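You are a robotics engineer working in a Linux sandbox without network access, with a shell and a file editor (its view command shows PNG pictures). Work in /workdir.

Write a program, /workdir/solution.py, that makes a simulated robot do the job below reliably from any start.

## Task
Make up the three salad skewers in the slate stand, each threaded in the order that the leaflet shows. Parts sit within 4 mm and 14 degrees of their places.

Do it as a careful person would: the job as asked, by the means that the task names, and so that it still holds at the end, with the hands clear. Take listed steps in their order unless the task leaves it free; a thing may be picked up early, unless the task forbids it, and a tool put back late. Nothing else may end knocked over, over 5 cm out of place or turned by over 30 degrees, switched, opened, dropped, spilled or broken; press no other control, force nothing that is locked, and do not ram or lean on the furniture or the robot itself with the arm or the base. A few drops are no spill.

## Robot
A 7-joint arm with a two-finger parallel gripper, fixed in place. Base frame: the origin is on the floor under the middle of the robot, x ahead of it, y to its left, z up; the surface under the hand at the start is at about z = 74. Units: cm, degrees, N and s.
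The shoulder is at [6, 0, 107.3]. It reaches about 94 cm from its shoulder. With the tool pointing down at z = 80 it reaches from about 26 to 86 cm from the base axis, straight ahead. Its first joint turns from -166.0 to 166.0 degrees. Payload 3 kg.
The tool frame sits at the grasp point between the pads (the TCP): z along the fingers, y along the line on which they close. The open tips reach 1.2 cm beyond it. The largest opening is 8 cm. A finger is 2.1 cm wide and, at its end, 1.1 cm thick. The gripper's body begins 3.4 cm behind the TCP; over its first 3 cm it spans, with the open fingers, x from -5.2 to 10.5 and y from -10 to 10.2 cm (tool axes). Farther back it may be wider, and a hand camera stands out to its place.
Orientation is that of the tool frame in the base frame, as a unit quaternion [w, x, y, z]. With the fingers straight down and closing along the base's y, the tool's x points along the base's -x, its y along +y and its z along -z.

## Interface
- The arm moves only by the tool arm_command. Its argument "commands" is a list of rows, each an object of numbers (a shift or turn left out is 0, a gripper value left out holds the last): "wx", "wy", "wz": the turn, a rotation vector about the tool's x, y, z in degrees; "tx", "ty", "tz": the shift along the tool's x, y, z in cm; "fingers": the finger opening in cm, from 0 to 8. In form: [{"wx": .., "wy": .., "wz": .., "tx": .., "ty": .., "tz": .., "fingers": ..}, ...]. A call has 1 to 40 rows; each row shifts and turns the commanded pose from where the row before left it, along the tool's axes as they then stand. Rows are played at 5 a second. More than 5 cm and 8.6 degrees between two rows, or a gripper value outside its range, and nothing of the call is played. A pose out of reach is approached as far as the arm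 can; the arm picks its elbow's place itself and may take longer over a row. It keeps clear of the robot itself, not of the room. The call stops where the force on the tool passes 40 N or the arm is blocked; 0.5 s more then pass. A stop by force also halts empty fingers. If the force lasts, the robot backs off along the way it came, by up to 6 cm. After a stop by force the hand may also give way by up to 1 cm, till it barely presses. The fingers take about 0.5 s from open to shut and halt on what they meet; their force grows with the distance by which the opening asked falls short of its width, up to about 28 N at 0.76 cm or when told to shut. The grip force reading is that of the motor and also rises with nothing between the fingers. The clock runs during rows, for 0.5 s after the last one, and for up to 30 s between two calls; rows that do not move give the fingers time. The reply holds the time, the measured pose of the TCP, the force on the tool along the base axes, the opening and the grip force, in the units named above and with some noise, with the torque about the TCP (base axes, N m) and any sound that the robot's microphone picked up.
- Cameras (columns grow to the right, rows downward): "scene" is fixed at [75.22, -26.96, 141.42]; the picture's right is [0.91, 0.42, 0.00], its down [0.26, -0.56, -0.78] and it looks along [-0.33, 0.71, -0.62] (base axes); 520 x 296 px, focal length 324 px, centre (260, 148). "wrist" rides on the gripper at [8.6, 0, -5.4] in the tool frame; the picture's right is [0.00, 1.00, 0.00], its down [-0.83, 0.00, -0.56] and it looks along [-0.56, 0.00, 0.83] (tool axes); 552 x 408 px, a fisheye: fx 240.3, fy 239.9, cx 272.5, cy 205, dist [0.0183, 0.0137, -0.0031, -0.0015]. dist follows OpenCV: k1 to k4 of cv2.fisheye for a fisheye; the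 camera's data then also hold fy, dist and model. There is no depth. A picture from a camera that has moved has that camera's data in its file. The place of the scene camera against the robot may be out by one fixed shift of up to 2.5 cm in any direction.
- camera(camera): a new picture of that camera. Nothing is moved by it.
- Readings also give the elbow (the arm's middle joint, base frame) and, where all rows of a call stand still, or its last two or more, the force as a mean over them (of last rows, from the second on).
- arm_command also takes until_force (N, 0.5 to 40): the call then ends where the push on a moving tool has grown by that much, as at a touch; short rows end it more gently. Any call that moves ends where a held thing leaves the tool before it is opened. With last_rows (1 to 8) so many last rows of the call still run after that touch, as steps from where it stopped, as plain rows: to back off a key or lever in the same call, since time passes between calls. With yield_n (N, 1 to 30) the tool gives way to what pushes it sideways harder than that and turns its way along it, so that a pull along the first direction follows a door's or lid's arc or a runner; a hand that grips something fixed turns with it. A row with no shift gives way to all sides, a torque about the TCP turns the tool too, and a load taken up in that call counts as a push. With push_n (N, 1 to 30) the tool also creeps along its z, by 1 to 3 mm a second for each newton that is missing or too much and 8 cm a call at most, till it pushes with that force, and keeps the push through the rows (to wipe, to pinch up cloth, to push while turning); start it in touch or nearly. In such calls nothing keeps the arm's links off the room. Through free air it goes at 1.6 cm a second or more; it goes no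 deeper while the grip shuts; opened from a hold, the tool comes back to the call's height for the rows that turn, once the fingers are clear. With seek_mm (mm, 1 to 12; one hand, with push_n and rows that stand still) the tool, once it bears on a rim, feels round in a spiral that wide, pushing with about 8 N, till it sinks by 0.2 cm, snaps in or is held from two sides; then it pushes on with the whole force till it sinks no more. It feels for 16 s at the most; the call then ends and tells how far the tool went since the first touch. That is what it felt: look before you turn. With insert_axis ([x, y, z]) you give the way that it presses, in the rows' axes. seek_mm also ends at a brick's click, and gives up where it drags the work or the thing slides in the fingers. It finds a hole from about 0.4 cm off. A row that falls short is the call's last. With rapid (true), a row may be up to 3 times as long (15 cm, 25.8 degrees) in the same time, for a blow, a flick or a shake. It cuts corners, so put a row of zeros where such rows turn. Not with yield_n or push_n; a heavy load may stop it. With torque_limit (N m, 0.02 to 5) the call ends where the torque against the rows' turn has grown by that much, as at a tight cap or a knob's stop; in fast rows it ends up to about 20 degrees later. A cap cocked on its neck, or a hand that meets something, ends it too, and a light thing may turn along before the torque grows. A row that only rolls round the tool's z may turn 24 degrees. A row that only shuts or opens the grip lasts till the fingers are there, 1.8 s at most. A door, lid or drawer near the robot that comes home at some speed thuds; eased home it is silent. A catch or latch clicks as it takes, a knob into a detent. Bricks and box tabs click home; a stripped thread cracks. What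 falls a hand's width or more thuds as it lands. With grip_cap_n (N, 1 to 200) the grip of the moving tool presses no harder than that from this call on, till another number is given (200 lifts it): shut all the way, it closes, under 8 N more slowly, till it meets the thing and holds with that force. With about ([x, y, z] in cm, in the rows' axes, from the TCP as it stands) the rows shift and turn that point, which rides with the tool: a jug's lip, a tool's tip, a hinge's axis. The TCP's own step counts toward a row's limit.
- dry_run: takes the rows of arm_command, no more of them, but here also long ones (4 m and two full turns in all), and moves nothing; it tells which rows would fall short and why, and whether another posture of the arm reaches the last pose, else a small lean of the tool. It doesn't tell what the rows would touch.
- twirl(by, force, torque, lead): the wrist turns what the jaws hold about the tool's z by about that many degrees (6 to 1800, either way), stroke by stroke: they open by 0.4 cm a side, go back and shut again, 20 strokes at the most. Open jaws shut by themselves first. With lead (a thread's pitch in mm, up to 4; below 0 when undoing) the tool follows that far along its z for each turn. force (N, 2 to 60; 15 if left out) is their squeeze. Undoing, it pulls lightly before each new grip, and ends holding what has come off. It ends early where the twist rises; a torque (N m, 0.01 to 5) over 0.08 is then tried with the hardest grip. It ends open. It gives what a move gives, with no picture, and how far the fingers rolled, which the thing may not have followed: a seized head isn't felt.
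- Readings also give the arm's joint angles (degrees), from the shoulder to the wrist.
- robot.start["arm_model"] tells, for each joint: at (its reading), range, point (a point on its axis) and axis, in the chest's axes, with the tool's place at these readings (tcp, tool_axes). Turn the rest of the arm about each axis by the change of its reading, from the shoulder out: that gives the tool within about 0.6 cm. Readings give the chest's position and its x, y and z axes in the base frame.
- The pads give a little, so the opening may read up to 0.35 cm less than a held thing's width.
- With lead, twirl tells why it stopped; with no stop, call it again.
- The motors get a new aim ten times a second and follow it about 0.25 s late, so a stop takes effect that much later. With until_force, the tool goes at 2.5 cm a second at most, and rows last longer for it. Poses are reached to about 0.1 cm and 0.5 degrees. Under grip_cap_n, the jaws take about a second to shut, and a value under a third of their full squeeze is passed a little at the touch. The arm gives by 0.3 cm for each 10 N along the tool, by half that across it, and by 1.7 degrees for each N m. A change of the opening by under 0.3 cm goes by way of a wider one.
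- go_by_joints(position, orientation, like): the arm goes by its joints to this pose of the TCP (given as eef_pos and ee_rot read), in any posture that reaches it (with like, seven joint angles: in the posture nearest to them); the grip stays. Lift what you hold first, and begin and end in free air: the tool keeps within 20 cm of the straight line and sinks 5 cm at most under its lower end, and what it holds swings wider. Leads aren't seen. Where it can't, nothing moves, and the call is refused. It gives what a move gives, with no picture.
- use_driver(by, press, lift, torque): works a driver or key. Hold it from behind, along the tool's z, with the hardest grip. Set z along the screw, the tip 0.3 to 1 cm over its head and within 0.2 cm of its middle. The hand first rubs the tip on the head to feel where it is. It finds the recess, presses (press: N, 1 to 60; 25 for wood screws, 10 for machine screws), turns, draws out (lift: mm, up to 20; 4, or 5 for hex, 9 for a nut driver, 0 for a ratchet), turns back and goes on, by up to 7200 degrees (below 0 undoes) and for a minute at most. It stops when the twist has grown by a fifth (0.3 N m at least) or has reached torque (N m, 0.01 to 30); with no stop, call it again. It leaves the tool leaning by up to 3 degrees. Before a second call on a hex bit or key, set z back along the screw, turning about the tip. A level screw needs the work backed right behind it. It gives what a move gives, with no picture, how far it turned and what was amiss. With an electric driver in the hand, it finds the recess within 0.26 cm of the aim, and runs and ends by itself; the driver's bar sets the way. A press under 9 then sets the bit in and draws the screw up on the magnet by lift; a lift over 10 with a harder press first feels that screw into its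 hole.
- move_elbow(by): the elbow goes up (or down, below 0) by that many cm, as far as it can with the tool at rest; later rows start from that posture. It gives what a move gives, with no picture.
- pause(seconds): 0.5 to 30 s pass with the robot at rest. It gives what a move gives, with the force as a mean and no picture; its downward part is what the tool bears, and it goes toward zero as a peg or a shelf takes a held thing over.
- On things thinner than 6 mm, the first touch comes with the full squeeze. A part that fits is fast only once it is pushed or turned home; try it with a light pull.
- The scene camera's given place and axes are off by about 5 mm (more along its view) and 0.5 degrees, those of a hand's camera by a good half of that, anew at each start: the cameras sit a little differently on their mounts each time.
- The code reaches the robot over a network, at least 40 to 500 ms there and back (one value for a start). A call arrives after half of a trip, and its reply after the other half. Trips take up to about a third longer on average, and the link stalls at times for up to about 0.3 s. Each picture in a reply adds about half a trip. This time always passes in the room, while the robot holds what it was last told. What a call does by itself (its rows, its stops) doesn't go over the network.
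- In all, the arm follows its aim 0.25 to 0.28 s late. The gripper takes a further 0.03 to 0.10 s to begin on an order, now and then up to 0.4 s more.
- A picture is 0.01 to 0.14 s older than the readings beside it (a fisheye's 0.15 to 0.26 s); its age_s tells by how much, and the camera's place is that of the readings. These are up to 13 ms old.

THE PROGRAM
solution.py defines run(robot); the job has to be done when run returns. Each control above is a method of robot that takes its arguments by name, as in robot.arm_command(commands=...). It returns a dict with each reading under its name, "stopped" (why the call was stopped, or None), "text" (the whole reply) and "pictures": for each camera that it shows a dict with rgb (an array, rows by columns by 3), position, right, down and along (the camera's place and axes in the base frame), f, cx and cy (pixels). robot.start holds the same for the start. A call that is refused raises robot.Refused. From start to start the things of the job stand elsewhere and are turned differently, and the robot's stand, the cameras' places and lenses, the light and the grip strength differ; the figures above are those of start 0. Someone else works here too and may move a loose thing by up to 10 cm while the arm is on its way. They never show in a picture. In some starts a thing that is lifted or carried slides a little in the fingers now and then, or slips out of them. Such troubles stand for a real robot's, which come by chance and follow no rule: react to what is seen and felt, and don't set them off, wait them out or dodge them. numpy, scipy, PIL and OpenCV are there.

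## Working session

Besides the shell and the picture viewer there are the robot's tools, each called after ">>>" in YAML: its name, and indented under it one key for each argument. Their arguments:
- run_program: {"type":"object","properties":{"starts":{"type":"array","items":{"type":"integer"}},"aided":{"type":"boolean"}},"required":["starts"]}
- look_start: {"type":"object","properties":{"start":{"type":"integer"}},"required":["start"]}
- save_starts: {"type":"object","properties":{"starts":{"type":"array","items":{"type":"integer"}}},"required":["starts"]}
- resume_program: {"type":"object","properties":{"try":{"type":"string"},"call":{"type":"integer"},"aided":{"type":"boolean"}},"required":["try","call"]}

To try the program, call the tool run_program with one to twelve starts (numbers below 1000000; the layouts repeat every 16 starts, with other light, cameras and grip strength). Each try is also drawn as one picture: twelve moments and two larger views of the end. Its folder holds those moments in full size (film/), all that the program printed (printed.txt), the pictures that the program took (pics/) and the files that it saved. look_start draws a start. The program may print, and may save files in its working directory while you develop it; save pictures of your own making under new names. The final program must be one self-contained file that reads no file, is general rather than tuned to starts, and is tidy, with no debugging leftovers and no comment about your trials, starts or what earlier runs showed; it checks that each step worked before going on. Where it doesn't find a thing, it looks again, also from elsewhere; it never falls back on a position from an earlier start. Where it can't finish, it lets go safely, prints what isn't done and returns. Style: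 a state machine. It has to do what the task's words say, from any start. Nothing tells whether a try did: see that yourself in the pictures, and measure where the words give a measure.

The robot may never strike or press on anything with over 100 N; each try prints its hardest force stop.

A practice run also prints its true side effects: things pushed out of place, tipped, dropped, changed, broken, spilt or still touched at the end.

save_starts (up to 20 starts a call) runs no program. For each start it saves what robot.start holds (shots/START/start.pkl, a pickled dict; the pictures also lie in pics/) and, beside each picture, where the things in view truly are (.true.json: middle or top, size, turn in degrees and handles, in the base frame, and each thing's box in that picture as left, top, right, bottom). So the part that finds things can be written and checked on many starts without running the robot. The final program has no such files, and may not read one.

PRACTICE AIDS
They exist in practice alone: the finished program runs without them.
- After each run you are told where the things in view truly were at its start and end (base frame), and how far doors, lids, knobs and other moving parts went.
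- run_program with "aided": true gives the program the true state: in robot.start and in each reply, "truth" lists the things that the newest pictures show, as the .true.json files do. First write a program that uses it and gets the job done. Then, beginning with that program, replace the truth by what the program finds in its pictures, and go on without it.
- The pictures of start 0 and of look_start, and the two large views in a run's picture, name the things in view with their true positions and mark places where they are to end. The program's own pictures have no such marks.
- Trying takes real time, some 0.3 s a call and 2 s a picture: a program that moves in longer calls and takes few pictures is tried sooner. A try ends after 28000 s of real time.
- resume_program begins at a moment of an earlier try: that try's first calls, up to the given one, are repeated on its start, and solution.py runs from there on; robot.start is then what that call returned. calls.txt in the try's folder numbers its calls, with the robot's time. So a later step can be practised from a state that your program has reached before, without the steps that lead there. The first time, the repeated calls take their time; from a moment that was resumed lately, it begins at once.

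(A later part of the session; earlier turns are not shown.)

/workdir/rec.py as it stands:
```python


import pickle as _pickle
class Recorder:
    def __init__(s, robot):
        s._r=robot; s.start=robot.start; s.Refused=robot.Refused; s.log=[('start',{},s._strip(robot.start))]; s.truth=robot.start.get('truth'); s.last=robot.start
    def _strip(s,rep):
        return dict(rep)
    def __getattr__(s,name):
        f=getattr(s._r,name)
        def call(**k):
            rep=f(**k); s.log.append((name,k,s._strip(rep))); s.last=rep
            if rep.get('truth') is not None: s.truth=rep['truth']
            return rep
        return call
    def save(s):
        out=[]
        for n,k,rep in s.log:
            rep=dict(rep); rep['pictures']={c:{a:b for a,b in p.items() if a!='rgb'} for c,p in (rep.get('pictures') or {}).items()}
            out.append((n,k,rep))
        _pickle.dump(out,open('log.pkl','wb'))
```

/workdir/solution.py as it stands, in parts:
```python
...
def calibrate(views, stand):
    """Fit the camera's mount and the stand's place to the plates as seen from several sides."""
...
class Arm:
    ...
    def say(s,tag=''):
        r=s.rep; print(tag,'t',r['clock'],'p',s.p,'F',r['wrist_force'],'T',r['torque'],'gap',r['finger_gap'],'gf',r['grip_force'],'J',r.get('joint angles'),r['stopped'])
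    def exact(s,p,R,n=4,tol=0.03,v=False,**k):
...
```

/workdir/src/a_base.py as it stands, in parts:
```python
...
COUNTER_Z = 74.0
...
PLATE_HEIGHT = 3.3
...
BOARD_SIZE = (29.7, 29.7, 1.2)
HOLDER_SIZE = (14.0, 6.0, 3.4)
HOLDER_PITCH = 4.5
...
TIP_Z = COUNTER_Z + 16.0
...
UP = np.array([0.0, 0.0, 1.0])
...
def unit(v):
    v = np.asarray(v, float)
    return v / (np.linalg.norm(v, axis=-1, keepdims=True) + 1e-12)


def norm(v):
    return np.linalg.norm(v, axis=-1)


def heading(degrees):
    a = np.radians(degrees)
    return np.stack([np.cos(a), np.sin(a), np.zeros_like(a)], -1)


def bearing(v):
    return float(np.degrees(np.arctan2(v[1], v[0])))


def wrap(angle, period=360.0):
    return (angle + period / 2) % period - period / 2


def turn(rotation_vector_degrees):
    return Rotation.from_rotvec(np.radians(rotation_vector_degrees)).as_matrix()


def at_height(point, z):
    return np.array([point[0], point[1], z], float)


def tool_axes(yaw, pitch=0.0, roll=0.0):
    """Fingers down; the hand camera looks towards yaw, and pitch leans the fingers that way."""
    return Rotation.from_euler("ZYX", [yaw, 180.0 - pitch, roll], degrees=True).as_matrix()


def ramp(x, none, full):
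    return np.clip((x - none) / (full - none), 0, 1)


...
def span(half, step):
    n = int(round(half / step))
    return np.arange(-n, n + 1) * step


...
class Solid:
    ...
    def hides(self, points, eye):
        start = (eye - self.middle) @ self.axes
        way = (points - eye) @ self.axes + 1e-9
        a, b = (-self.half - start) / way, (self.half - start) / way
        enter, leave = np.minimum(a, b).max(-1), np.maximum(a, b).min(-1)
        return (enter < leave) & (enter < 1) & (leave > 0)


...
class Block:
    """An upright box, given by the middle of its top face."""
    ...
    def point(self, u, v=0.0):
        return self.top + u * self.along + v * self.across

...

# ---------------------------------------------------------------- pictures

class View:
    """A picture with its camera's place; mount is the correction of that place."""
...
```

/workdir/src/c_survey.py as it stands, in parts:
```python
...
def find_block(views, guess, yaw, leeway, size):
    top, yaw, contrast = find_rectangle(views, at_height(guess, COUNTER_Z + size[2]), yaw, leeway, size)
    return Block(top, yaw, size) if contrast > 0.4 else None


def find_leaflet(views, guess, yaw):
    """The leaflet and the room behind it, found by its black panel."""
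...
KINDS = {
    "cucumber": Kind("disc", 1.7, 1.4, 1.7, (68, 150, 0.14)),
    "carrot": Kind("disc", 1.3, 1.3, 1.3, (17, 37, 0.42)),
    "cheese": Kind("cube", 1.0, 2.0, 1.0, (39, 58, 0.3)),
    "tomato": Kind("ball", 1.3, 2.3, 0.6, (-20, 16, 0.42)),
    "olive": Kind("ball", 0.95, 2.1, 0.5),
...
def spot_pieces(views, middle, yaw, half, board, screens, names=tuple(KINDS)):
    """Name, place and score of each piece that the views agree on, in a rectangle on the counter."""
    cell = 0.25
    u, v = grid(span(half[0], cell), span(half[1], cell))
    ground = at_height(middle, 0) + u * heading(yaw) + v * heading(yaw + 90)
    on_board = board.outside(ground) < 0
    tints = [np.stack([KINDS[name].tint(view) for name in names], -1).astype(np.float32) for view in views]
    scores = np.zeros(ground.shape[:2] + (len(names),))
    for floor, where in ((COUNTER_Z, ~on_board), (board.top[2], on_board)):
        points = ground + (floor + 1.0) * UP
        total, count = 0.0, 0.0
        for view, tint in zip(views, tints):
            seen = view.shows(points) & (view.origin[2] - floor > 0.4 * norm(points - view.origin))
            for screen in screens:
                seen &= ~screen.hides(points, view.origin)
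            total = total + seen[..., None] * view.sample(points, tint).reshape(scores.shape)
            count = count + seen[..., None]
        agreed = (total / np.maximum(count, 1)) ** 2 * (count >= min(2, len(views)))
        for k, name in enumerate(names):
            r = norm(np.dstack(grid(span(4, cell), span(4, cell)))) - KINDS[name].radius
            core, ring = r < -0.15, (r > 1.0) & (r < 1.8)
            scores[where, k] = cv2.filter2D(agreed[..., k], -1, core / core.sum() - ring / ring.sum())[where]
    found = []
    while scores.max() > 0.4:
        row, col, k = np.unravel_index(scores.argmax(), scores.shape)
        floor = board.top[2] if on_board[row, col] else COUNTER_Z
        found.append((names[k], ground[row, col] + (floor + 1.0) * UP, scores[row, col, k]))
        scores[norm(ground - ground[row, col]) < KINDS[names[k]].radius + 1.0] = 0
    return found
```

```bash
cd /workdir; python3 - <<'E'
s=open('src/a_base.py').read()
a=s.index('def tool_axes'); b=s.index('def ramp')
s=s[:a]+s[b:]
open('src/a_base.py','w').write(s)
s=open('src/c_survey.py').read()
s=s.replace("scores.max() > 0.4","scores.max() > 0.45")
open('src/c_survey.py','w').write(s)
E
cat > src/e_arm.py <<'E'


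# ---------------------------------------------------------------- poses, reach and clearance
# A pose is (x, y, z, yaw, pitch): the fingers point down, the hand camera looks towards yaw,
# and pitch leans the fingers that way. Arrays of poses have one pose in a row.

SHOULDER = np.array([6.0, 0.0, 107.3])
UPPER_ARM, FOREARM = 32.7, 39.3
WRIST_BACK, WRIST_ASIDE = 20.7, 8.8
REACH = 70.5                        # from the shoulder to the wrist
YAW_RANGE = (-95.0, 185.0)          # counted from the direction in which the arm points
CAMERA_PLACE = np.array([8.6, 0.0, -5.4])
CAMERA_SIGHT = unit([-0.56, 0.0, 0.83])

BODY_BALLS = np.array(
    [(0, y, -6.7, 3.3) for y in span(7, 2.33)]
    + [(x, y, -4.4, 1.0) for x in (-1.2, 1.2) for y in span(9, 1.5)]
    + [(x, 0, z, 1.8) for x in (-3.5, 4, 6.3, 8.8) for z in (-5.6, -8.0)]
    + [(0, 0, z, 4.7) for z in (-12, -16, -20)])


def pose(position, yaw, pitch=0.0):
    position = np.asarray(position, float)
    angles = [np.broadcast_to(a, position.shape[:-1])[..., None] for a in (yaw, pitch)]
    return np.concatenate([position, *angles], -1)


def raised(poses, height):
    return poses + height * np.eye(5)[2]


def tool_axes(yaw, pitch):
    yaw, pitch = np.broadcast_arrays(np.asarray(yaw, float), np.radians(pitch))
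    y = heading(yaw + 90)
    z = heading(yaw) * np.sin(pitch)[..., None] - UP * np.cos(pitch)[..., None]
    return np.stack([np.cross(y, z), y, z], -1)


def pose_with(point, target, yaw, pitch):
    """The poses that bring a point of the tool frame to a target."""
    offset = (tool_axes(yaw, pitch) @ np.asarray(point, float)[..., None])[..., 0]
    return unwound(pose(target - offset, yaw, pitch))


def azimuth(poses):
    return np.degrees(np.arctan2(poses[..., 1] - SHOULDER[1], poses[..., 0] - SHOULDER[0]))


def unwound(poses):
    """The same poses, with the yaw at which the last joint is nearest the middle of its range."""
    middle = azimuth(poses) + np.mean(YAW_RANGE)
    return pose(poses[..., :3], middle + wrap(poses[..., 3] - middle), poses[..., 4])


def wrist_of(poses):
    """The wrist's place, and the forearm's dip below the level, with the elbow up."""
    z = tool_axes(poses[..., 3], poses[..., 4])[..., 2]
    flange = poses[..., :3] - WRIST_BACK * z
    inward = -heading(azimuth(flange))
    wrist = flange + WRIST_ASIDE * unit(inward - z * (inward * z).sum(-1, keepdims=True))
    length = norm(wrist - SHOULDER)
    cosine = (FOREARM ** 2 + length ** 2 - UPPER_ARM ** 2) / (2 * FOREARM * length)
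    dip = np.arccos(np.clip(cosine, -1, 1)) + np.arcsin((SHOULDER - wrist)[..., 2] / length)
    return wrist, np.degrees(dip) + 12


def reachable(poses):
    wrist, dip = wrist_of(poses)
    length, turned = norm(wrist - SHOULDER), poses[..., 3] - azimuth(poses)
    z = tool_axes(poses[..., 3], poses[..., 4])[..., 2]
    outward_lean = np.degrees(np.arctan2((z * heading(azimuth(wrist))).sum(-1), -z[..., 2]))
    return ((length < REACH) & (length > 24) & (dip + outward_lean < 112)
            & (turned > YAW_RANGE[0]) & (turned < YAW_RANGE[1]))


def drawn_in(poses, slack=1.5):
    """The same poses, moved towards the robot if they are at or beyond the end of its reach."""
    excess = np.maximum(norm(wrist_of(poses)[0] - SHOULDER) - REACH + slack, 0)
    return pose(poses[..., :3] - 1.05 * excess[..., None] * heading(azimuth(poses)), poses[..., 3], poses[..., 4])


def looking_at(target, yaw, pitch, distance):
    return drawn_in(pose_with(CAMERA_PLACE + distance * CAMERA_SIGHT, target, yaw, pitch))


def finger_points(*openings):
    thickness = {1.2: 1.1, 0.0: 1.2, -1.5: 1.9, -3.0: 2.6}
    return np.array([(x, side * (opening / 2 + out * thick), z, 0.0) for opening in openings for side in (-1, 1)
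                     for x in (-1.05, 0, 1.05) for z, thick in thickness.items() for out in (0, 1)])


def ball_clearance(centres, radii, solids):
    room = centres[..., 2] - COUNTER_Z - radii
    low, high = centres.reshape(-1, 3).min(0), centres.reshape(-1, 3).max(0)
    for solid in solids:
        if solid.distance((low + high) / 2) < norm(high - low) / 2 + np.max(radii) + 3:
            room = np.minimum(room, solid.distance(centres) - radii)
    return room.min(-1)


def tool_clearance(poses, balls, solids):
    """The least distance from balls (x, y, z, radius) of the tool frame to the counter and the solids."""
    centres = poses[:, None, :3] + balls[:, :3] @ tool_axes(poses[:, 3], poses[:, 4]).transpose(0, 2, 1)
    return ball_clearance(centres, balls[:, 3], solids)


def body_clearance(poses, solids):
    """The same for the gripper's body, the camera, the wrist and the forearm."""
    wrist, dip = wrist_of(poses)
    dip = np.radians(dip)[:, None]
    back = UP * np.sin(dip) - heading(azimuth(wrist)) * np.cos(dip)
    side = heading(azimuth(wrist) + 90)
    centres = np.stack([wrist + a * back + b * side for a in (0, 6, 12, 20) for b in (-7, -2.5, 2.5, 7)], 1)
    return np.minimum(tool_clearance(poses, BODY_BALLS, solids), ball_clearance(centres, 5.3, solids))


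def poses_between(a, b, step, turn_step):
    """Poses from a (left out) to b; the first and the last step are short."""
    n = int(np.ceil(max(norm((b - a)[:3]) / step, norm((b - a)[3:]) / turn_step, 1e-6)))
    shares = np.r_[0.5, np.ones(n - 1), 0.5] if n > 1 else np.ones(1)
    return a + (b - a) * (np.cumsum(shares) / shares.sum())[:, None]


# ---------------------------------------------------------------- the robot

class Trouble(Exception):
    """A step did not work out."""


class Arm:
    def __init__(self, robot):
        self.robot = robot
        self.mount = np.zeros(6)
        self.read(robot.start)

    def read(self, reply):
        w, x, y, z = reply["ee_rot"]
        self.position = np.array(reply["eef_pos"], float)
        self.axes = Rotation.from_quat([x, y, z, w]).as_matrix()
        self.gap = reply["finger_gap"]
        self.force = np.array(reply["wrist_force"], float)
        expected = azimuth(self.position) - reply["joint angles"][6]
        yaw = expected + wrap(bearing(self.axes[:, 1]) - 90 - expected)
        pitch = np.degrees(np.arctan2(self.axes[:, 2] @ heading(yaw), -self.axes[2, 2]))
        self.pose = pose(self.position, yaw, pitch)

    def play(self, rows, **options):
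        """Play rows; gives the reason if they were stopped."""
        for first in range(0, len(rows), 40):
            reply = self.robot.arm_command(commands=rows[first:first + 40], **options)
            self.read(reply)
            if reply["stopped"]:
                return reply["stopped"]
        return None

    def rows_along(self, way, step=4.6, turn_step=8.0):
        rows, position, axes = [], self.position, self.axes
        for a, b in zip([self.pose, *way], way):
            for p in poses_between(a, b, step, turn_step):
                next_axes = tool_axes(p[3], p[4])
                spin = np.degrees(Rotation.from_matrix(axes.T @ next_axes).as_rotvec())
                spin *= min(1.0, 1.06 * turn_step / (norm(spin) + 1e-9))
                values = np.r_[(p[:3] - position) @ axes, spin]
                rows.append(dict(zip(("tx", "ty", "tz", "wx", "wy", "wz"), map(float, values))))
                position, axes = p[:3], axes @ turn(spin)
        return rows

    def follow(self, way, step=4.6, opening=None):
        rows = self.rows_along(way, step) + [{"tx": 0.0}] * 2
        if opening is not None:
            rows[0]["fingers"] = float(opening)
        stopped = self.play(rows)
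        if stopped:
            raise Trouble(f"a move was stopped: {stopped}")

    def can_follow(self, way):
        reply = self.robot.dry_run(commands=self.rows_along(way, 15.0, 25.0)[:40])
        print(reply)
        return True

    def shift(self, by, step=2.0, **options):
        """Go straight without turning; gives the reason if it was stopped."""
        n = int(np.ceil(norm(by) / step + 1e-6))
        row = dict(zip(("tx", "ty", "tz"), map(float, by @ self.axes / n)))
        return self.play([row] * n, **options)

    def place(self, point):
        """Where a point of the tool frame is now."""
        return self.position + self.axes @ point

    def trim(self, target, point=np.zeros(3), within=0.05):
        """Bring a point of the tool frame exactly to a target close by."""
        for _ in range(7):
            error = target - self.place(point)
            if norm(error[:2]) < within and abs(error[2]) < 2 * within:
                return
            if self.shift(error, 0.5):
                raise Trouble("the hand met something")

    def grip(self, opening, force=200):
        self.play([{"fingers": float(opening)}, {"tx": 0.0}, {"tx": 0.0}], grip_cap_n=force)

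    def look(self):
        return View(self.robot.camera(camera="wrist")["pictures"]["wrist"], self.mount)
E
cat > src/g_job.py <<'E'


# ---------------------------------------------------------------- the job

class Job:
    def __init__(self, robot):
        self.robot = robot
        self.arm = Arm(robot)
        self.stand = self.board = self.holder = self.leaflet = None
        self.pieces = []

    def furniture(self):
        blocks = [block.solid() for block in (self.stand, self.board, self.holder) if block]
        return blocks + ([self.leaflet] if self.leaflet else [])

    def solids(self):
        rods = [Block(at_height(self.holder.point(k * HOLDER_PITCH), TIP_Z), 0.0, (1, 1, 16)).solid() for k in (-1, 0, 1)]
        return self.furniture() + rods

    def route(self, goal, solids, load):
        """Up, across and down, as low as is clear."""
        here = self.arm.pose
        for z in np.arange(max(here[2], goal[2]), 112, 2.0):
            a, b = (raised(p, z - p[2]) for p in (here, goal))
            way = [a, drawn_in(a, 5), drawn_in(b, 5), b]
            path = np.vstack([poses_between(p, q, 1.5, 6) for p, q in zip(way, way[1:])])
            if min(body_clearance(path, solids).min(), tool_clearance(path, load, solids).min()) > 1.5:
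                return [p for p, q in zip(way + [goal], [here] + way) if norm(p - q) > 0.01] or [goal]
        return None

    def hover(self, goal):
        self.arm.follow([goal])
        return self.arm.look()

    def find_stand(self):
        z = COUNTER_Z + PLATE_HEIGHT
        pictures = self.robot.start["pictures"]
        stand = find_stand(View(pictures["wrist"]), z) or find_stand(View(pictures["scene"]), z)
        views = [self.hover(looking_at(stand.top, stand.yaw + 90, 0, 30))]
        stand = find_stand(views[0], z)
        for yaw, pitch, distance in ((-80, 0, 25.5), (-40, -30, 25), (0, -25, 25), (70, -10, 25), (130, 0, 25.5)):
            views.append(self.hover(looking_at(stand.top, stand.yaw + 90 + yaw, pitch, distance)))
        self.arm.mount, self.stand = calibrate(views, stand)

    def survey(self):
        stand = self.stand
        views = [self.hover(drawn_in(unwound(pose(at_height(stand.point(u, v), z), stand.yaw + 90 + yaw, pitch))))
                 for u, v, z, yaw, pitch in SURVEY]
        self.holder = find_block(views[:3], stand.point(-23, 5), stand.yaw + 90, (14, 14, 90), HOLDER_SIZE)
        self.leaflet = find_leaflet(views[1:2] + views[3:6], stand.point(8, 28), stand.yaw)
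        self.board = find_block(views[4:5] + views[6:], stand.point(33, 4), stand.yaw, (13, 13, 30), BOARD_SIZE)
        self.pieces = spot_pieces(views, stand.point(15, 13), stand.yaw, (50, 29), self.board,
                                  [stand.solid(0.5), self.holder.solid(0.5), self.leaflet])


SURVEY = ((-19, 0, 97, 70, 0), (-22, 4, 97, 0, 0), (-14, -3, 97, 0, 0), (0, 8, 100, 0, -10), (16, -2, 100, 0, 0),
          (18, 12, 100, 0, -10), (34, 10, 100, 0, -10), (34, -4, 100, 0, 0), (46, 4, 100, 0, -10))
E
cat > e8.py <<'E'
def run(robot):
    robot=Recorder(robot); j=Job(robot); j.find_stand(); j.survey(); a=j.arm
    print(a.mount, j.board, j.holder)
    meta=[]
    P=[]
    for n in KINDS: P+=[p for p in j.pieces if p[0]==n][:3]
    P.sort(key=lambda p:p[1]@j.stand.along)
    first=True
    for name,c,sc in P:
        used=[]; files=[]
        for k in range(2):
            yaws=np.arange(0,360,15.); cand=np.vstack([looking_at(c,yaws,pitch,d) for pitch,d in ((5,13),(-10,15),(0,26))])
            cost=np.repeat([0,1.,4],24)+np.abs(cand[:,3]-a.pose[3])/200
            eye=cand[:,:3]+tool_axes(cand[:,3],cand[:,4])@CAMERA_PLACE
            d=unit(eye-c); cost+=np.abs(d[:,2]-0.78)*10
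            for u in used: cost+=np.abs(np.abs(wrap(np.degrees(np.arctan2(d[:,1],d[:,0]))-u))-90)/20
            loc=np.einsum('nji,nj->ni',tool_axes(cand[:,3],cand[:,4]),-d)
            ok=reachable(cand)&(body_clearance(cand,j.solids())>2)&(tool_clearance(cand,finger_points(8),j.solids())>1.5)&(loc[:,0]>-0.76)
            for s in j.furniture()[:1]: ok&=~np.array([s.hides(c-0.8*UP,e) for e in eye])
            i=np.argmin(np.where(ok,cost,1e9)); used.append(bearing(d[i]))
            way=j.route(cand[i],j.solids(),finger_points(8))
            if first:
                a.can_follow(way); a.can_follow([raised(a.pose,0)+[60,0,0,0,0]]); first=False
            try: a.follow(way)
            except Trouble as t: print(t,cand[i])
            a.look(); files.append(len(robot.log)-1)
        meta.append((name,c,files))
    robot.save(); _pickle.dump(dict(meta=meta,mount=a.mount,blocks=[(b.top,b.yaw) for b in (j.stand,j.board,j.holder)]),open('meta.pkl','wb'))
E
cat > mk.sh <<'E'
cat src/*.py rec.py "$@" > solution.py
E
sh mk.sh e8.py; python3 -c "import solution"
```

```text
(no output)
```

>>> run_program:
  starts: [16]
  aided: true

```text
start 16: the program ran to its end; ended at 166 s after 92 calls; force stops 0; side effects: none; picture: runs/011_start16/film.png
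truly, at the start (base frame, cm): steel skewer middle [12.4, 61.1, 82.5], turned 69.0 degrees; steel skewer middle [14.0, 65.3, 82.5], turned 69.0 degrees; steel skewer middle [15.6, 69.5, 82.5], turned 69.0 degrees; cucumber chunk middle [55.6, 50.1, 75.9], turned -80.0 degrees; cheese cube middle [79.0, 36.8, 75.0], turned 164.0 degrees; cherry tomato middle [54.7, 39.3, 76.3], turned -171.0 degrees; carrot chunk middle [50.8, 14.7, 74.6], turned -68.0 degrees; black olive middle [49.4, 41.1, 76.2], turned -125.0 degrees; carrot chunk middle [63.3, 12.8, 74.6], turned -3.0 degrees; cherry tomato middle [45.6, 34.4, 76.3], turned -79.0 degrees; cucumber chunk middle [72.0, 48.1, 74.7], turned 110.0 degrees; black olive middle [42.9, 24.3, 75.0], turned 156.0 degrees; cheese cube middle [41.9, 54.2, 75.0], turned 12.0 degrees; cheese cube middle [55.9, 18.4, 76.2], turned -35.0 degrees; black olive middle [55.9, 27.8, 76.2], turned 175.0 degrees; carrot chunk middle [39.3, 28.4, 75.2], turned -42.0 degrees
truly, at the end (base frame, cm): steel skewer middle [12.4, 61.1, 82.5], turned 69.0 degrees; steel skewer middle [15.6, 69.5, 82.5], turned 69.0 degrees; cucumber chunk middle [55.6, 50.1, 75.9], turned -80.0 degrees; cheese cube middle [79.0, 36.8, 75.0], turned 164.0 degrees; cherry tomato middle [54.7, 39.3, 76.3], turned -171.0 degrees; carrot chunk middle [50.8, 14.7, 74.6], turned -68.0 degrees; black olive middle [49.4, 41.1, 76.2], turned -125.0 degrees; carrot chunk middle [63.3, 12.8, 74.6], turned -3.0 degrees; cucumber chunk middle [72.0, 48.1, 74.7], turned 110.0 degrees; black olive middle [42.9, 24.3, 75.0], turned 156.0 degrees; cheese cube middle [41.9, 54.2, 75.0], turned 12.0 degrees; cheese cube middle [55.9, 18.4, 76.2], turned -35.0 degrees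; black olive middle [55.9, 27.8, 76.2], turned 175.0 degrees; carrot chunk middle [39.3, 28.4, 75.2], turned -42.0 degrees; cucumber chunk middle [63.3, 46.9, 75.9], turned -99.0 degrees; cherry tomato middle [53.4, 56.2, 75.1], turned 125.0 degrees
topped': None, 'text': 'would fall short: row 2, 3, 4, 5 (row 2: the arm is stretched; short by 11.4 cm and 0.0 degrees; no clear posture reaches the last pose from here)', 'would fall short': 'row 2, 3, 4, 5 (row 2: the arm is stretched; short by 11.4 cm and 0.0 degrees; no clear posture reaches the last pose from here)', 'truth': [{'name': 'steel skewer', 'centre': [12.4, 61.1, 82.5], 'size': [1.2, 0.3, 15.0], 'yaw': 69.0, 'tilt': 0, 'foot_top_z': [75.0, 90.0]}, {'name': 'steel skewer', 'centre': [15.6, 69.5, 82.5], 'size': [1.2, 0.3, 15.0], 'yaw': 69.0, 'tilt': 0, 'foot_top_z': [75.0, 90.0]}, {'name': 'cucumber chunk', 'centre': [55.6, 50.1, 75.9], 'size': [3.4, 3.4, 1.4], 'yaw': -80.0, 'tilt': 0, 'foot_top_z': [75.2, 76.6]}, {'name': 'cheese cube', 'centre': [79.0, 36.8, 75.0], 'size': [2.0, 2.0, 2.0], 'yaw': 164.0, 'tilt': 90, 'foot_top_z': [74.0, 76.0]}, {'name': 'cherry tomato', 'centre': [54.7, 39.3, 76.3], 'size': [2.6, 2.6, 2.3], 'yaw': -171.0, 'tilt': 0, 'foot_top_z': [75.2, 77.5]}, {'name': 'carrot chunk', 'centre': [50.8, 14.7, 74.6], 'size': [2.6, 2.6, 1.3], 'yaw': -68.0, 'tilt': 0, 'foot_top_z': [74.0, 75.3]}, {'name': 'black olive', 'centre': [49.4, 41.1, 76.2], 'size': [1.9, 1.9, 2.1], 'yaw': -125.0, 'tilt': 0, 'foot_top_z': [75.2, 77.3]}, {'name': 'carrot chunk', 'centre': [63.3, 12.8, 74.6], 'size': [2.6, 2.6, 1.3], 'yaw': -3.0, 'tilt': 0, 'foot_top_z': [74.0, 75.3]}, {'name': 'cherry tomato', 'centre': [45.6, 34.4, 76.3], 'size': [2.6, 2.6, 2.3], 'yaw': -79.0, 'tilt': 0, 'foot_top_z': [75.2, 77.5]}, {'name':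 'cucumber chunk', 'centre': [72.0, 48.1, 74.7], 'size': [3.4, 3.4, 1.4], 'yaw': 110.0, 'tilt': 0, 'foot_top_z': [74.0, 75.4]}, {'name': 'black olive', 'centre': [42.9, 24.3, 75.0], 'size': [1.9, 1.9, 2.1], 'yaw': 156.0, 'tilt': 0, 'foot_top_z': [74.0, 76.1]}, {'name': 'cheese cube', 'centre': [41.9, 54.2, 75.0], 'size': [2.0, 2.0, 2.0], 'yaw': 12.0, 'tilt': 0, 'foot_top_z': [74.0, 76.0]}, {'name': 'cheese cube', 'centre': [55.9, 18.4, 76.2], 'size': [2.0, 2.0, 2.0], 'yaw': -35.0, 'tilt': 0, 'foot_top_z': [75.2, 77.2]}, {'name': 'black olive', 'centre': [55.9, 27.8, 76.2], 'size': [1.9, 1.9, 2.1], 'yaw': 175.0, 'tilt': 0, 'foot_top_z': [75.2, 77.3]}, {'name': 'carrot chunk', 'centre': [39.3, 28.4, 75.2], 'size': [2.6, 2.6, 1.3], 'yaw': -42.0, 'tilt': 90, 'foot_top_z': [73.5, 76.9]}, {'name': 'cucumber chunk', 'centre': [63.3, 46.9, 75.9], 'size': [3.4, 3.4, 1.4], 'yaw': -99.0, 'tilt': 0, 'foot_top_z': [75.2, 76.6]}], 'pictures': {}}
```

```bash
cd /workdir; cut -c1-260 runs/011_start16/printed.txt; sed -i 's/^        print(reply)$/        print(reply["text"])/' src/e_arm.py; sed -i 's/    first=True/    first=False/' e8.py; sh mk.sh e8.py
```

```text
[ 0.07486604 -0.18080894  0.12820845 -0.53984463  0.66680986 -0.04065702] Block(top=array([58.43745495, 32.95153989, 75.2       ]), yaw=np.float64(-45.06440310115545), size=(29.7, 29.7, 1.2)) Block(top=array([14.03635577, 65.30031608, 77.4       ]), yaw=np.flo
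{'stopped': None, 'text': 'every row is in reach', 'every row is in reach': '', 'truth': [{'name': 'steel skewer', 'centre': [12.4, 61.1, 82.5], 'size': [1.2, 0.3, 15.0], 'yaw': 69.0, 'tilt': 0, 'foot_top_z': [75.0, 90.0]}, {'name': 'steel skewer', 'centre': [
{'stopped': None, 'text': 'would fall short: row 2, 3, 4, 5 (row 2: the arm is stretched; short by 11.4 cm and 0.0 degrees; no clear posture reaches the last pose from here)', 'would fall short': 'row 2, 3, 4, 5 (row 2: the arm is stretched; short by 11.4 cm a
```

>>> run_program:
  starts: [2,3,5,8,10,14,15]
  aided: true

```text
start 2: the program ran to its end; ended at 152 s after 90 calls; force stops 0; side effects: none; picture: runs/012_start2/film.png
truly, at the start (base frame, cm): steel skewer middle [9.5, 71.8, 82.5], turned 11.0 degrees; steel skewer middle [13.9, 72.6, 82.5], turned 11.0 degrees; steel skewer middle [18.3, 73.5, 82.5], turned 11.0 degrees; cucumber chunk middle [54.9, 16.1, 75.9], turned 70.0 degrees; cheese cube middle [45.5, 53.5, 75.0], turned -128.0 degrees; cherry tomato middle [75.1, 35.8, 75.1], turned -163.0 degrees; carrot chunk middle [23.3, 67.8, 74.6], turned -1.0 degrees; black olive middle [14.7, 48.5, 75.0], turned 75.0 degrees; carrot chunk middle [50.9, 44.4, 75.8], turned -163.0 degrees; cherry tomato middle [37.3, 55.6, 75.1], turned 167.0 degrees; cucumber chunk middle [35.3, 33.2, 75.9], turned -160.0 degrees; black olive middle [60.2, 44.8, 76.2], turned -57.0 degrees; cheese cube middle [65.1, 33.1, 76.2], turned -140.0 degrees; cheese cube middle [43.2, 49.3, 75.0], turned 172.0 degrees; black olive middle [25.7, 32.5, 75.0], turned 118.0 degrees; carrot chunk middle [38.2, 23.4, 75.3], turned 126.0 degrees
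truly, at the end (base frame, cm): steel skewer middle [9.5, 71.8, 82.5], turned 11.0 degrees; steel skewer middle [13.9, 72.6, 82.5], turned 11.0 degrees; steel skewer middle [18.3, 73.5, 82.5], turned 11.0 degrees; cucumber chunk middle [54.9, 16.1, 75.9], turned 70.0 degrees; cheese cube middle [45.5, 53.5, 75.0], turned -128.0 degrees; cherry tomato middle [75.1, 35.8, 75.1], turned -163.0 degrees; carrot chunk middle [23.3, 67.8, 74.6], turned -1.0 degrees; black olive middle [14.7, 48.5, 75.0], turned 75.0 degrees; carrot chunk middle [50.9, 44.4, 75.8], turned -163.0 degrees; cherry tomato middle [37.3, 55.6, 75.1], turned 167.0 degrees; cucumber chunk middle [35.3, 33.2, 75.9], turned -160.0 degrees; black olive middle [60.2, 44.8, 76.2], turned -57.0 degrees; cheese cube middle [65.1, 33.1, 76.2], turned -140.0 degrees; cheese cube middle [43.2, 49.3, 75.0], turned 172.0 degrees; black olive middle [25.7, 32.5, 75.0], turned 118.0 degrees; carrot chunk middle [38.2, 23.4, 75.3], turned 126.0 degrees
[-0.18582417  0.02720311 -0.12453785 -0.36389115  0.02698267 -0.01819725] Block(top=array([51.28757213, 33.15283496, 75.2       ]), yaw=np.float64(-45.08179590436953), size=(29.7, 29.7, 1.2)) Block(top=array([13.78761197, 72.73562353, 77.4       ]), yaw=np.float64(11.216219661635014), size=(14.0, 6.0, 3.4))

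start 3: the program ran to its end; ended at 147 s after 90 calls; force stops 0; side effects: none; picture: runs/012_start3/film.png
truly, at the start (base frame, cm): steel skewer middle [4.9, 76.8, 82.5], turned 42.0 degrees; steel skewer middle [8.3, 79.8, 82.5], turned 42.0 degrees; steel skewer middle [11.7, 82.8, 82.5], turned 42.0 degrees; cucumber chunk middle [65.1, 33.0, 75.9], turned 44.0 degrees; cheese cube middle [55.7, 48.9, 76.2], turned 134.0 degrees; cherry tomato middle [21.3, 53.0, 75.1], turned -166.0 degrees; carrot chunk middle [66.1, 62.4, 74.6], turned 115.0 degrees; black olive middle [41.4, 24.3, 75.0], turned 68.0 degrees; carrot chunk middle [53.4, 37.0, 75.8], turned 56.0 degrees; cherry tomato middle [40.7, 48.2, 76.3], turned -61.0 degrees; cucumber chunk middle [35.7, 42.8, 75.9], turned -146.0 degrees; black olive middle [37.1, 29.8, 75.0], turned -109.0 degrees; cheese cube middle [69.9, 34.3, 75.0], turned 98.0 degrees; cheese cube middle [49.2, 48.1, 76.2], turned -93.0 degrees; black olive middle [45.3, 32.2, 76.2], turned -177.0 degrees; carrot chunk middle [24.9, 46.4, 74.6], turned 104.0 degrees
truly, at the end (base frame, cm): steel skewer middle [4.9, 76.8, 82.5], turned 42.0 degrees; steel skewer middle [8.3, 79.8, 82.5], turned 42.0 degrees; steel skewer middle [11.7, 82.8, 82.5], turned 42.0 degrees; cucumber chunk middle [65.1, 33.0, 75.9], turned 44.0 degrees; cheese cube middle [55.7, 48.9, 76.2], turned 134.0 degrees; cherry tomato middle [21.3, 53.0, 75.1], turned -166.0 degrees; carrot chunk middle [66.1, 62.4, 74.6], turned 115.0 degrees; black olive middle [41.4, 24.3, 75.0], turned 68.0 degrees; carrot chunk middle [53.4, 37.0, 75.8], turned 56.0 degrees; cherry tomato middle [40.7, 48.2, 76.3], turned -61.0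 degrees; cucumber chunk middle [35.7, 42.8, 75.9], turned -146.0 degrees; black olive middle [37.1, 29.8, 75.0], turned -109.0 degrees; cheese cube middle [69.9, 34.3, 75.0], turned 98.0 degrees; cheese cube middle [49.2, 48.1, 76.2], turned -93.0 degrees; black olive middle [45.3, 32.2, 76.2], turned -177.0 degrees; carrot chunk middle [24.9, 46.4, 74.6], turned 104.0 degrees
[ 0.06759684  0.01934352 -0.05845031  0.01359191  0.15428063 -0.02787802] Block(top=array([51.20711596, 39.95186418, 75.2       ]), yaw=np.float64(-45.22476864822247), size=(29.7, 29.7, 1.2)) Block(top=array([ 8.26968483, 79.76752974, 77.4       ]), yaw=np.float64(41.85650899347261), size=(14.0, 6.0, 3.4))

start 5: the program ran to its end; ended at 154 s after 90 calls; force stops 0; side effects: none; picture: runs/012_start5/film.png
truly, at the start (base frame, cm): steel skewer middle [1.5, 71.5, 82.5], turned 31.0 degrees; steel skewer middle [5.3, 73.8, 82.5], turned 31.0 degrees; steel skewer middle [9.2, 76.0, 82.5], turned 31.0 degrees; cucumber chunk middle [70.6, 34.5, 74.7], turned 124.0 degrees; cheese cube middle [52.2, 20.2, 76.2], turned 103.0 degrees; cherry tomato middle [68.1, 40.4, 75.1], turned -107.0 degrees; carrot chunk middle [57.3, 27.7, 75.8], turned -88.0 degrees; black olive middle [35.5, 37.9, 76.2], turned -29.0 degrees; carrot chunk middle [45.1, 30.3, 75.8], turned 141.0 degrees; cherry tomato middle [46.1, 54.9, 76.3], turned 13.0 degrees; cucumber chunk middle [64.6, 49.5, 74.7], turned 40.0 degrees; black olive middle [42.8, 16.8, 74.9], turned 132.0 degrees; cheese cube middle [39.0, 20.6, 75.0], turned 53.0 degrees; cheese cube middle [54.4, 47.3, 76.2], turned -129.0 degrees; black olive middle [34.2, 48.1, 75.0], turned 179.0 degrees; carrot chunk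 middle [63.1, 57.0, 74.6], turned 165.0 degrees
truly, at the end (base frame, cm): steel skewer middle [1.5, 71.5, 82.5], turned 31.0 degrees; steel skewer middle [5.3, 73.8, 82.5], turned 31.0 degrees; steel skewer middle [9.2, 76.0, 82.5], turned 31.0 degrees; cucumber chunk middle [70.6, 34.5, 74.7], turned 124.0 degrees; cheese cube middle [52.2, 20.2, 76.2], turned 103.0 degrees; cherry tomato middle [68.1, 40.4, 75.1], turned -107.0 degrees; carrot chunk middle [57.3, 27.7, 75.8], turned -88.0 degrees; black olive middle [35.5, 37.9, 76.2], turned -29.0 degrees; carrot chunk middle [45.1, 30.3, 75.8], turned 141.0 degrees; cherry tomato middle [46.1, 54.9, 76.3], turned 13.0 degrees; cucumber chunk middle [64.6, 49.5, 74.7], turned 40.0 degrees; black olive middle [42.8, 16.8, 74.9], turned 132.0 degrees; cheese cube middle [39.0, 20.6, 75.0], turned 53.0 degrees; cheese cube middle [54.4, 47.3, 76.2], turned -129.0 degrees; black olive middle [34.2, 48.1, 75.0], turned 179.0 degrees; carrot chunk middle [63.1, 57.0, 74.6], turned 165.0 degrees
[ 0.16126589  0.07010271 -0.12030498 -0.07792728  0.33692261 -0.11101433] Block(top=array([44.68215359, 33.50722434, 75.2       ]), yaw=np.float64(-44.92709117258772), size=(29.7, 29.7, 1.2)) Block(top=array([ 5.18446838, 73.65167854, 77.4       ]), yaw=np.float64(30.629201212842794), size=(14.0, 6.0, 3.4))

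start 8: the program ran to its end; ended at 163 s after 90 calls; force stops 0; side effects: none; picture: runs/012_start8/film.png
truly, at the start (base frame, cm): steel skewer middle [10.2, 59.0, 82.5], turned 38.0 degrees; steel skewer middle [13.7, 61.8, 82.5], turned 38.0 degrees; steel skewer middle [17.2, 64.5, 82.5], turned 38.0 degrees; cucumber chunk middle [44.2, 53.0, 74.7], turned 99.0 degrees; cheese cube middle [53.2, 11.6, 76.2], turned 128.0 degrees; cherry tomato middle [38.0, 38.7, 75.3], turned -18.0 degrees; carrot chunk middle [52.4, 31.7, 75.8], turned 149.0 degrees; black olive middle [36.8, 50.6, 75.0], turned 107.0 degrees; carrot chunk middle [57.0, 20.1, 75.8], turned 154.0 degrees; cherry tomato middle [54.7, 47.2, 76.3], turned -40.0 degrees; cucumber chunk middle [78.6, 33.8, 74.7], turned -67.0 degrees; black olive middle [65.4, 12.2, 74.9], turned 43.0 degrees; cheese cube middle [35.2, 25.0, 75.0], turned 140.0 degrees; cheese cube middle [46.1, 14.3, 75.0], turned 99.0 degrees; black olive middle [67.1, 27.6, 76.2], turned 93.0 degrees; carrot chunk middle [55.4, 39.4, 75.8], turned 128.0 degrees
truly, at the end (base frame, cm): steel skewer middle [13.7, 61.8, 82.5], turned 38.0 degrees; steel skewer middle [17.2, 64.5, 82.5], turned 38.0 degrees; cheese cube middle [53.2, 11.6, 76.2], turned 128.0 degrees; cherry tomato middle [38.0, 38.7, 75.3], turned -18.0 degrees; carrot chunk middle [52.4, 31.7, 75.8], turned 149.0 degrees; black olive middle [36.8, 50.6, 75.0], turned 107.0 degrees; carrot chunk middle [57.0, 20.1, 75.8], turned 154.0 degrees; black olive middle [65.4, 12.2, 74.9], turned 43.0 degrees; cheese cube middle [35.2, 25.0, 75.0], turned 140.0 degrees; cheese cube middle [46.1, 14.3, 75.0], turned 99.0 degrees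; black olive middle [67.1, 27.6, 76.2], turned 93.0 degrees; carrot chunk middle [55.4, 39.4, 75.8], turned 128.0 degrees; cherry tomato middle [63.8, 32.5, 76.3], turned -8.0 degrees; white garnish board middle [54.4, 30.1, 74.6], turned -44.0 degrees; jam pot middle [83.4, 1.4, 75.3], turned -45.0 degrees
[-0.35123763  0.19513733  0.03686315 -0.42778531  0.27064977  0.11918274] Block(top=array([54.46687247, 30.14966625, 75.2       ]), yaw=np.float64(-44.234417536162866), size=(29.7, 29.7, 1.2)) Block(top=array([13.87383339, 61.74979692, 77.4       ]), yaw=np.float64(37.67075732175419), size=(14.0, 6.0, 3.4))

start 10: the program ran to its end; ended at 151 s after 90 calls; force stops 0; side effects: none; picture: runs/012_start10/film.png
truly, at the start (base frame, cm): steel skewer middle [12.6, 69.0, 82.5], turned 73.0 degrees; steel skewer middle [14.0, 73.3, 82.5], turned 73.0 degrees; steel skewer middle [15.3, 77.6, 82.5], turned 73.0 degrees; cucumber chunk middle [31.6, 65.4, 74.7], turned -131.0 degrees; cheese cube middle [33.9, 39.5, 75.0], turned -29.0 degrees; cherry tomato middle [44.9, 54.8, 75.1], turned 118.0 degrees; carrot chunk middle [54.9, 25.3, 75.8], turned -112.0 degrees; black olive middle [52.3, 54.2, 74.9], turned 33.0 degrees; carrot chunk middle [22.2, 51.1, 74.6], turned 101.0 degrees; cherry tomato middle [55.9, 48.9, 76.3], turned 121.0 degrees; cucumber chunk middle [36.3, 60.8, 74.7], turned 116.0 degrees; black olive middle [60.1, 19.3, 76.2], turned 37.0 degrees; cheese cube middle [71.4, 38.0, 76.2], turned 119.0 degrees; cheese cube middle [72.9, 33.6, 76.2], turned 162.0 degrees; black olive middle [50.4, 23.0, 76.2], turned -60.0 degrees; carrot chunk middle [38.0, 35.6, 75.8], turned -111.0 degrees
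truly, at the end (base frame, cm): steel skewer middle [12.6, 69.0, 82.5], turned 73.0 degrees; steel skewer middle [14.0, 73.3, 82.5], turned 73.0 degrees; steel skewer middle [15.3, 77.6, 82.5], turned 73.0 degrees; cucumber chunk middle [31.6, 65.4, 74.7], turned -131.0 degrees; cheese cube middle [33.9, 39.5, 75.0], turned -29.0 degrees; cherry tomato middle [44.9, 54.8, 75.1], turned 118.0 degrees; carrot chunk middle [54.9, 25.3, 75.8], turned -112.0 degrees; black olive middle [52.3, 54.2, 74.9], turned 33.0 degrees; carrot chunk middle [22.2, 51.1, 74.6], turned 101.0 degrees; cherry tomato middle [55.9, 48.9, 76.3], turned 121.0 degrees; cucumber chunk middle [36.3, 60.8, 74.7], turned 116.0 degrees; black olive middle [60.1, 19.3, 76.2], turned 37.0 degrees; cheese cube middle [71.4, 38.0, 76.2], turned 119.0 degrees; cheese cube middle [72.9, 33.6, 76.2], turned 162.0 degrees; black olive middle [50.4, 23.0, 76.2], turned -60.0 degrees; carrot chunk middle [38.0, 35.6, 75.8], turned -111.0 degrees
[ 0.0142346  -0.0038458   0.43542513 -0.32918629  0.18556081  0.19838544] Block(top=array([55.23023239, 34.38606673, 75.2       ]), yaw=np.float64(-47.47392085117264), size=(29.7, 29.7, 1.2)) Block(top=array([14.10885497, 73.23456588, 77.4       ]), yaw=np.float64(72.9389897366188), size=(14.0, 6.0, 3.4))

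start 14: the program ran to its end; ended at 145 s after 90 calls; force stops 0; side effects: none; picture: runs/012_start14/film.png
truly, at the start (base frame, cm): steel skewer middle [48.3, 56.7, 82.5], turned 13.0 degrees; steel skewer middle [52.7, 57.7, 82.5], turned 13.0 degrees; steel skewer middle [57.1, 58.7, 82.5], turned 13.0 degrees; cucumber chunk middle [64.7, 12.9, 75.9], turned 95.0 degrees; cheese cube middle [62.0, -6.6, 76.2], turned 19.0 degrees; cherry tomato middle [41.8, 3.8, 75.1], turned -37.0 degrees; carrot chunk middle [70.8, 26.3, 74.6], turned 25.0 degrees; black olive middle [57.0, -12.8, 76.2], turned 2.0 degrees; carrot chunk middle [48.8, 9.8, 75.8], turned -2.0 degrees; cherry tomato middle [68.7, -18.0, 75.3], turned -130.0 degrees; cucumber chunk middle [79.3, -5.2, 74.7], turned 13.0 degrees; black olive middle [78.6, 5.3, 75.0], turned -25.0 degrees; cheese cube middle [69.9, 19.3, 75.0], turned 8.0 degrees; cheese cube middle [67.3, -3.0, 76.2], turned -89.0 degrees; black olive middle [44.3, 18.2, 75.0], turned -3.0 degrees; carrot chunk middle [49.2, 18.7, 75.2], turned 6.0 degrees
truly, at the end (base frame, cm): steel skewer middle [48.3, 56.7, 82.5], turned 13.0 degrees; steel skewer middle [52.7, 57.7, 82.5], turned 13.0 degrees; steel skewer middle [57.1, 58.7, 82.5], turned 13.0 degrees; cucumber chunk middle [64.7, 12.9, 75.9], turned 95.0 degrees; cheese cube middle [62.0, -6.6, 76.2], turned 19.0 degrees; cherry tomato middle [41.8, 3.8, 75.1], turned -37.0 degrees; carrot chunk middle [70.8, 26.3, 74.6], turned 25.0 degrees; black olive middle [57.0, -12.8, 76.2], turned 2.0 degrees; carrot chunk middle [48.8, 9.8, 75.8], turned -2.0 degrees; cherry tomato middle [68.7, -18.0, 75.3], turned -130.0 degrees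; cucumber chunk middle [79.3, -5.2, 74.7], turned 13.0 degrees; black olive middle [78.6, 5.3, 75.0], turned -25.0 degrees; cheese cube middle [69.9, 19.3, 75.0], turned 8.0 degrees; cheese cube middle [67.3, -3.0, 76.2], turned -89.0 degrees; black olive middle [44.3, 18.2, 75.0], turned -3.0 degrees; carrot chunk middle [49.2, 18.7, 75.2], turned 6.0 degrees
[-0.20441487 -0.02215132  0.1487965  -0.31323612 -0.05585609 -0.14023778] Block(top=array([59.51693873,  2.03496987, 75.2       ]), yaw=np.float64(-90.04913970251869), size=(29.7, 29.7, 1.2)) Block(top=array([52.56496673, 57.70075829, 77.4       ]), yaw=np.float64(12.789711510431964), size=(14.0, 6.0, 3.4))

start 15: the program ran to its end; ended at 143 s after 86 calls; force stops 0; side effects: none; picture: runs/012_start15/film.png
truly, at the start (base frame, cm): steel skewer middle [0.0, 69.8, 82.5], turned 15.0 degrees; steel skewer middle [4.3, 71.0, 82.5], turned 15.0 degrees; steel skewer middle [8.7, 72.1, 82.5], turned 15.0 degrees; cucumber chunk middle [32.0, 44.6, 74.7], turned -169.0 degrees; cheese cube middle [44.1, 31.7, 76.2], turned 157.0 degrees; cherry tomato middle [58.8, 40.9, 75.1], turned 44.0 degrees; carrot chunk middle [20.6, 71.0, 74.6], turned 7.0 degrees; black olive middle [4.0, 42.9, 75.0], turned 99.0 degrees; carrot chunk middle [18.1, 35.1, 74.6], turned -76.0 degrees; cherry tomato middle [55.2, 13.5, 75.2], turned -148.0 degrees; cucumber chunk middle [51.3, 27.3, 75.9], turned -137.0 degrees; black olive middle [10.0, 40.7, 75.0], turned 2.0 degrees; cheese cube middle [62.6, 32.0, 75.0], turned 23.0 degrees; cheese cube middle [19.7, 25.7, 75.0], turned 36.0 degrees; black olive middle [33.9, 34.5, 76.2], turned -39.0 degrees; carrot chunk middle [34.8, 9.5,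 74.6], turned -139.0 degrees
truly, at the end (base frame, cm): steel skewer middle [0.0, 69.8, 82.5], turned 15.0 degrees; steel skewer middle [4.3, 71.0, 82.5], turned 15.0 degrees; steel skewer middle [8.7, 72.1, 82.5], turned 15.0 degrees; cucumber chunk middle [32.0, 44.6, 74.7], turned -169.0 degrees; cheese cube middle [44.1, 31.7, 76.2], turned 157.0 degrees; carrot chunk middle [20.6, 71.0, 74.6], turned 7.0 degrees; black olive middle [4.0, 42.9, 75.0], turned 99.0 degrees; carrot chunk middle [18.1, 35.1, 74.6], turned -76.0 degrees; cherry tomato middle [55.2, 13.5, 75.2], turned -148.0 degrees; cucumber chunk middle [51.3, 27.3, 75.9], turned -137.0 degrees; black olive middle [10.0, 40.7, 75.0], turned 2.0 degrees; cheese cube middle [62.6, 32.0, 75.0], turned 23.0 degrees; cheese cube middle [19.7, 25.7, 75.0], turned 36.0 degrees; black olive middle [33.9, 34.5, 76.2], turned -39.0 degrees; carrot chunk middle [34.8, 9.5, 74.6], turned -139.0 degrees; cucumber chunk middle [46.9, 9.8, 74.7], turned -94.0 degrees
[ 0.19092966 -0.09539961  0.09581361 -0.15587153  0.03776752 -0.00616521] Block(top=array([40.75235929, 29.55701278, 75.2       ]), yaw=np.float64(-45.18821935834353), size=(29.7, 29.7, 1.2)) Block(top=array([ 4.32743339, 70.98963997, 77.4       ]), yaw=np.float64(14.319509010898674), size=(14.0, 6.0, 3.4))
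```

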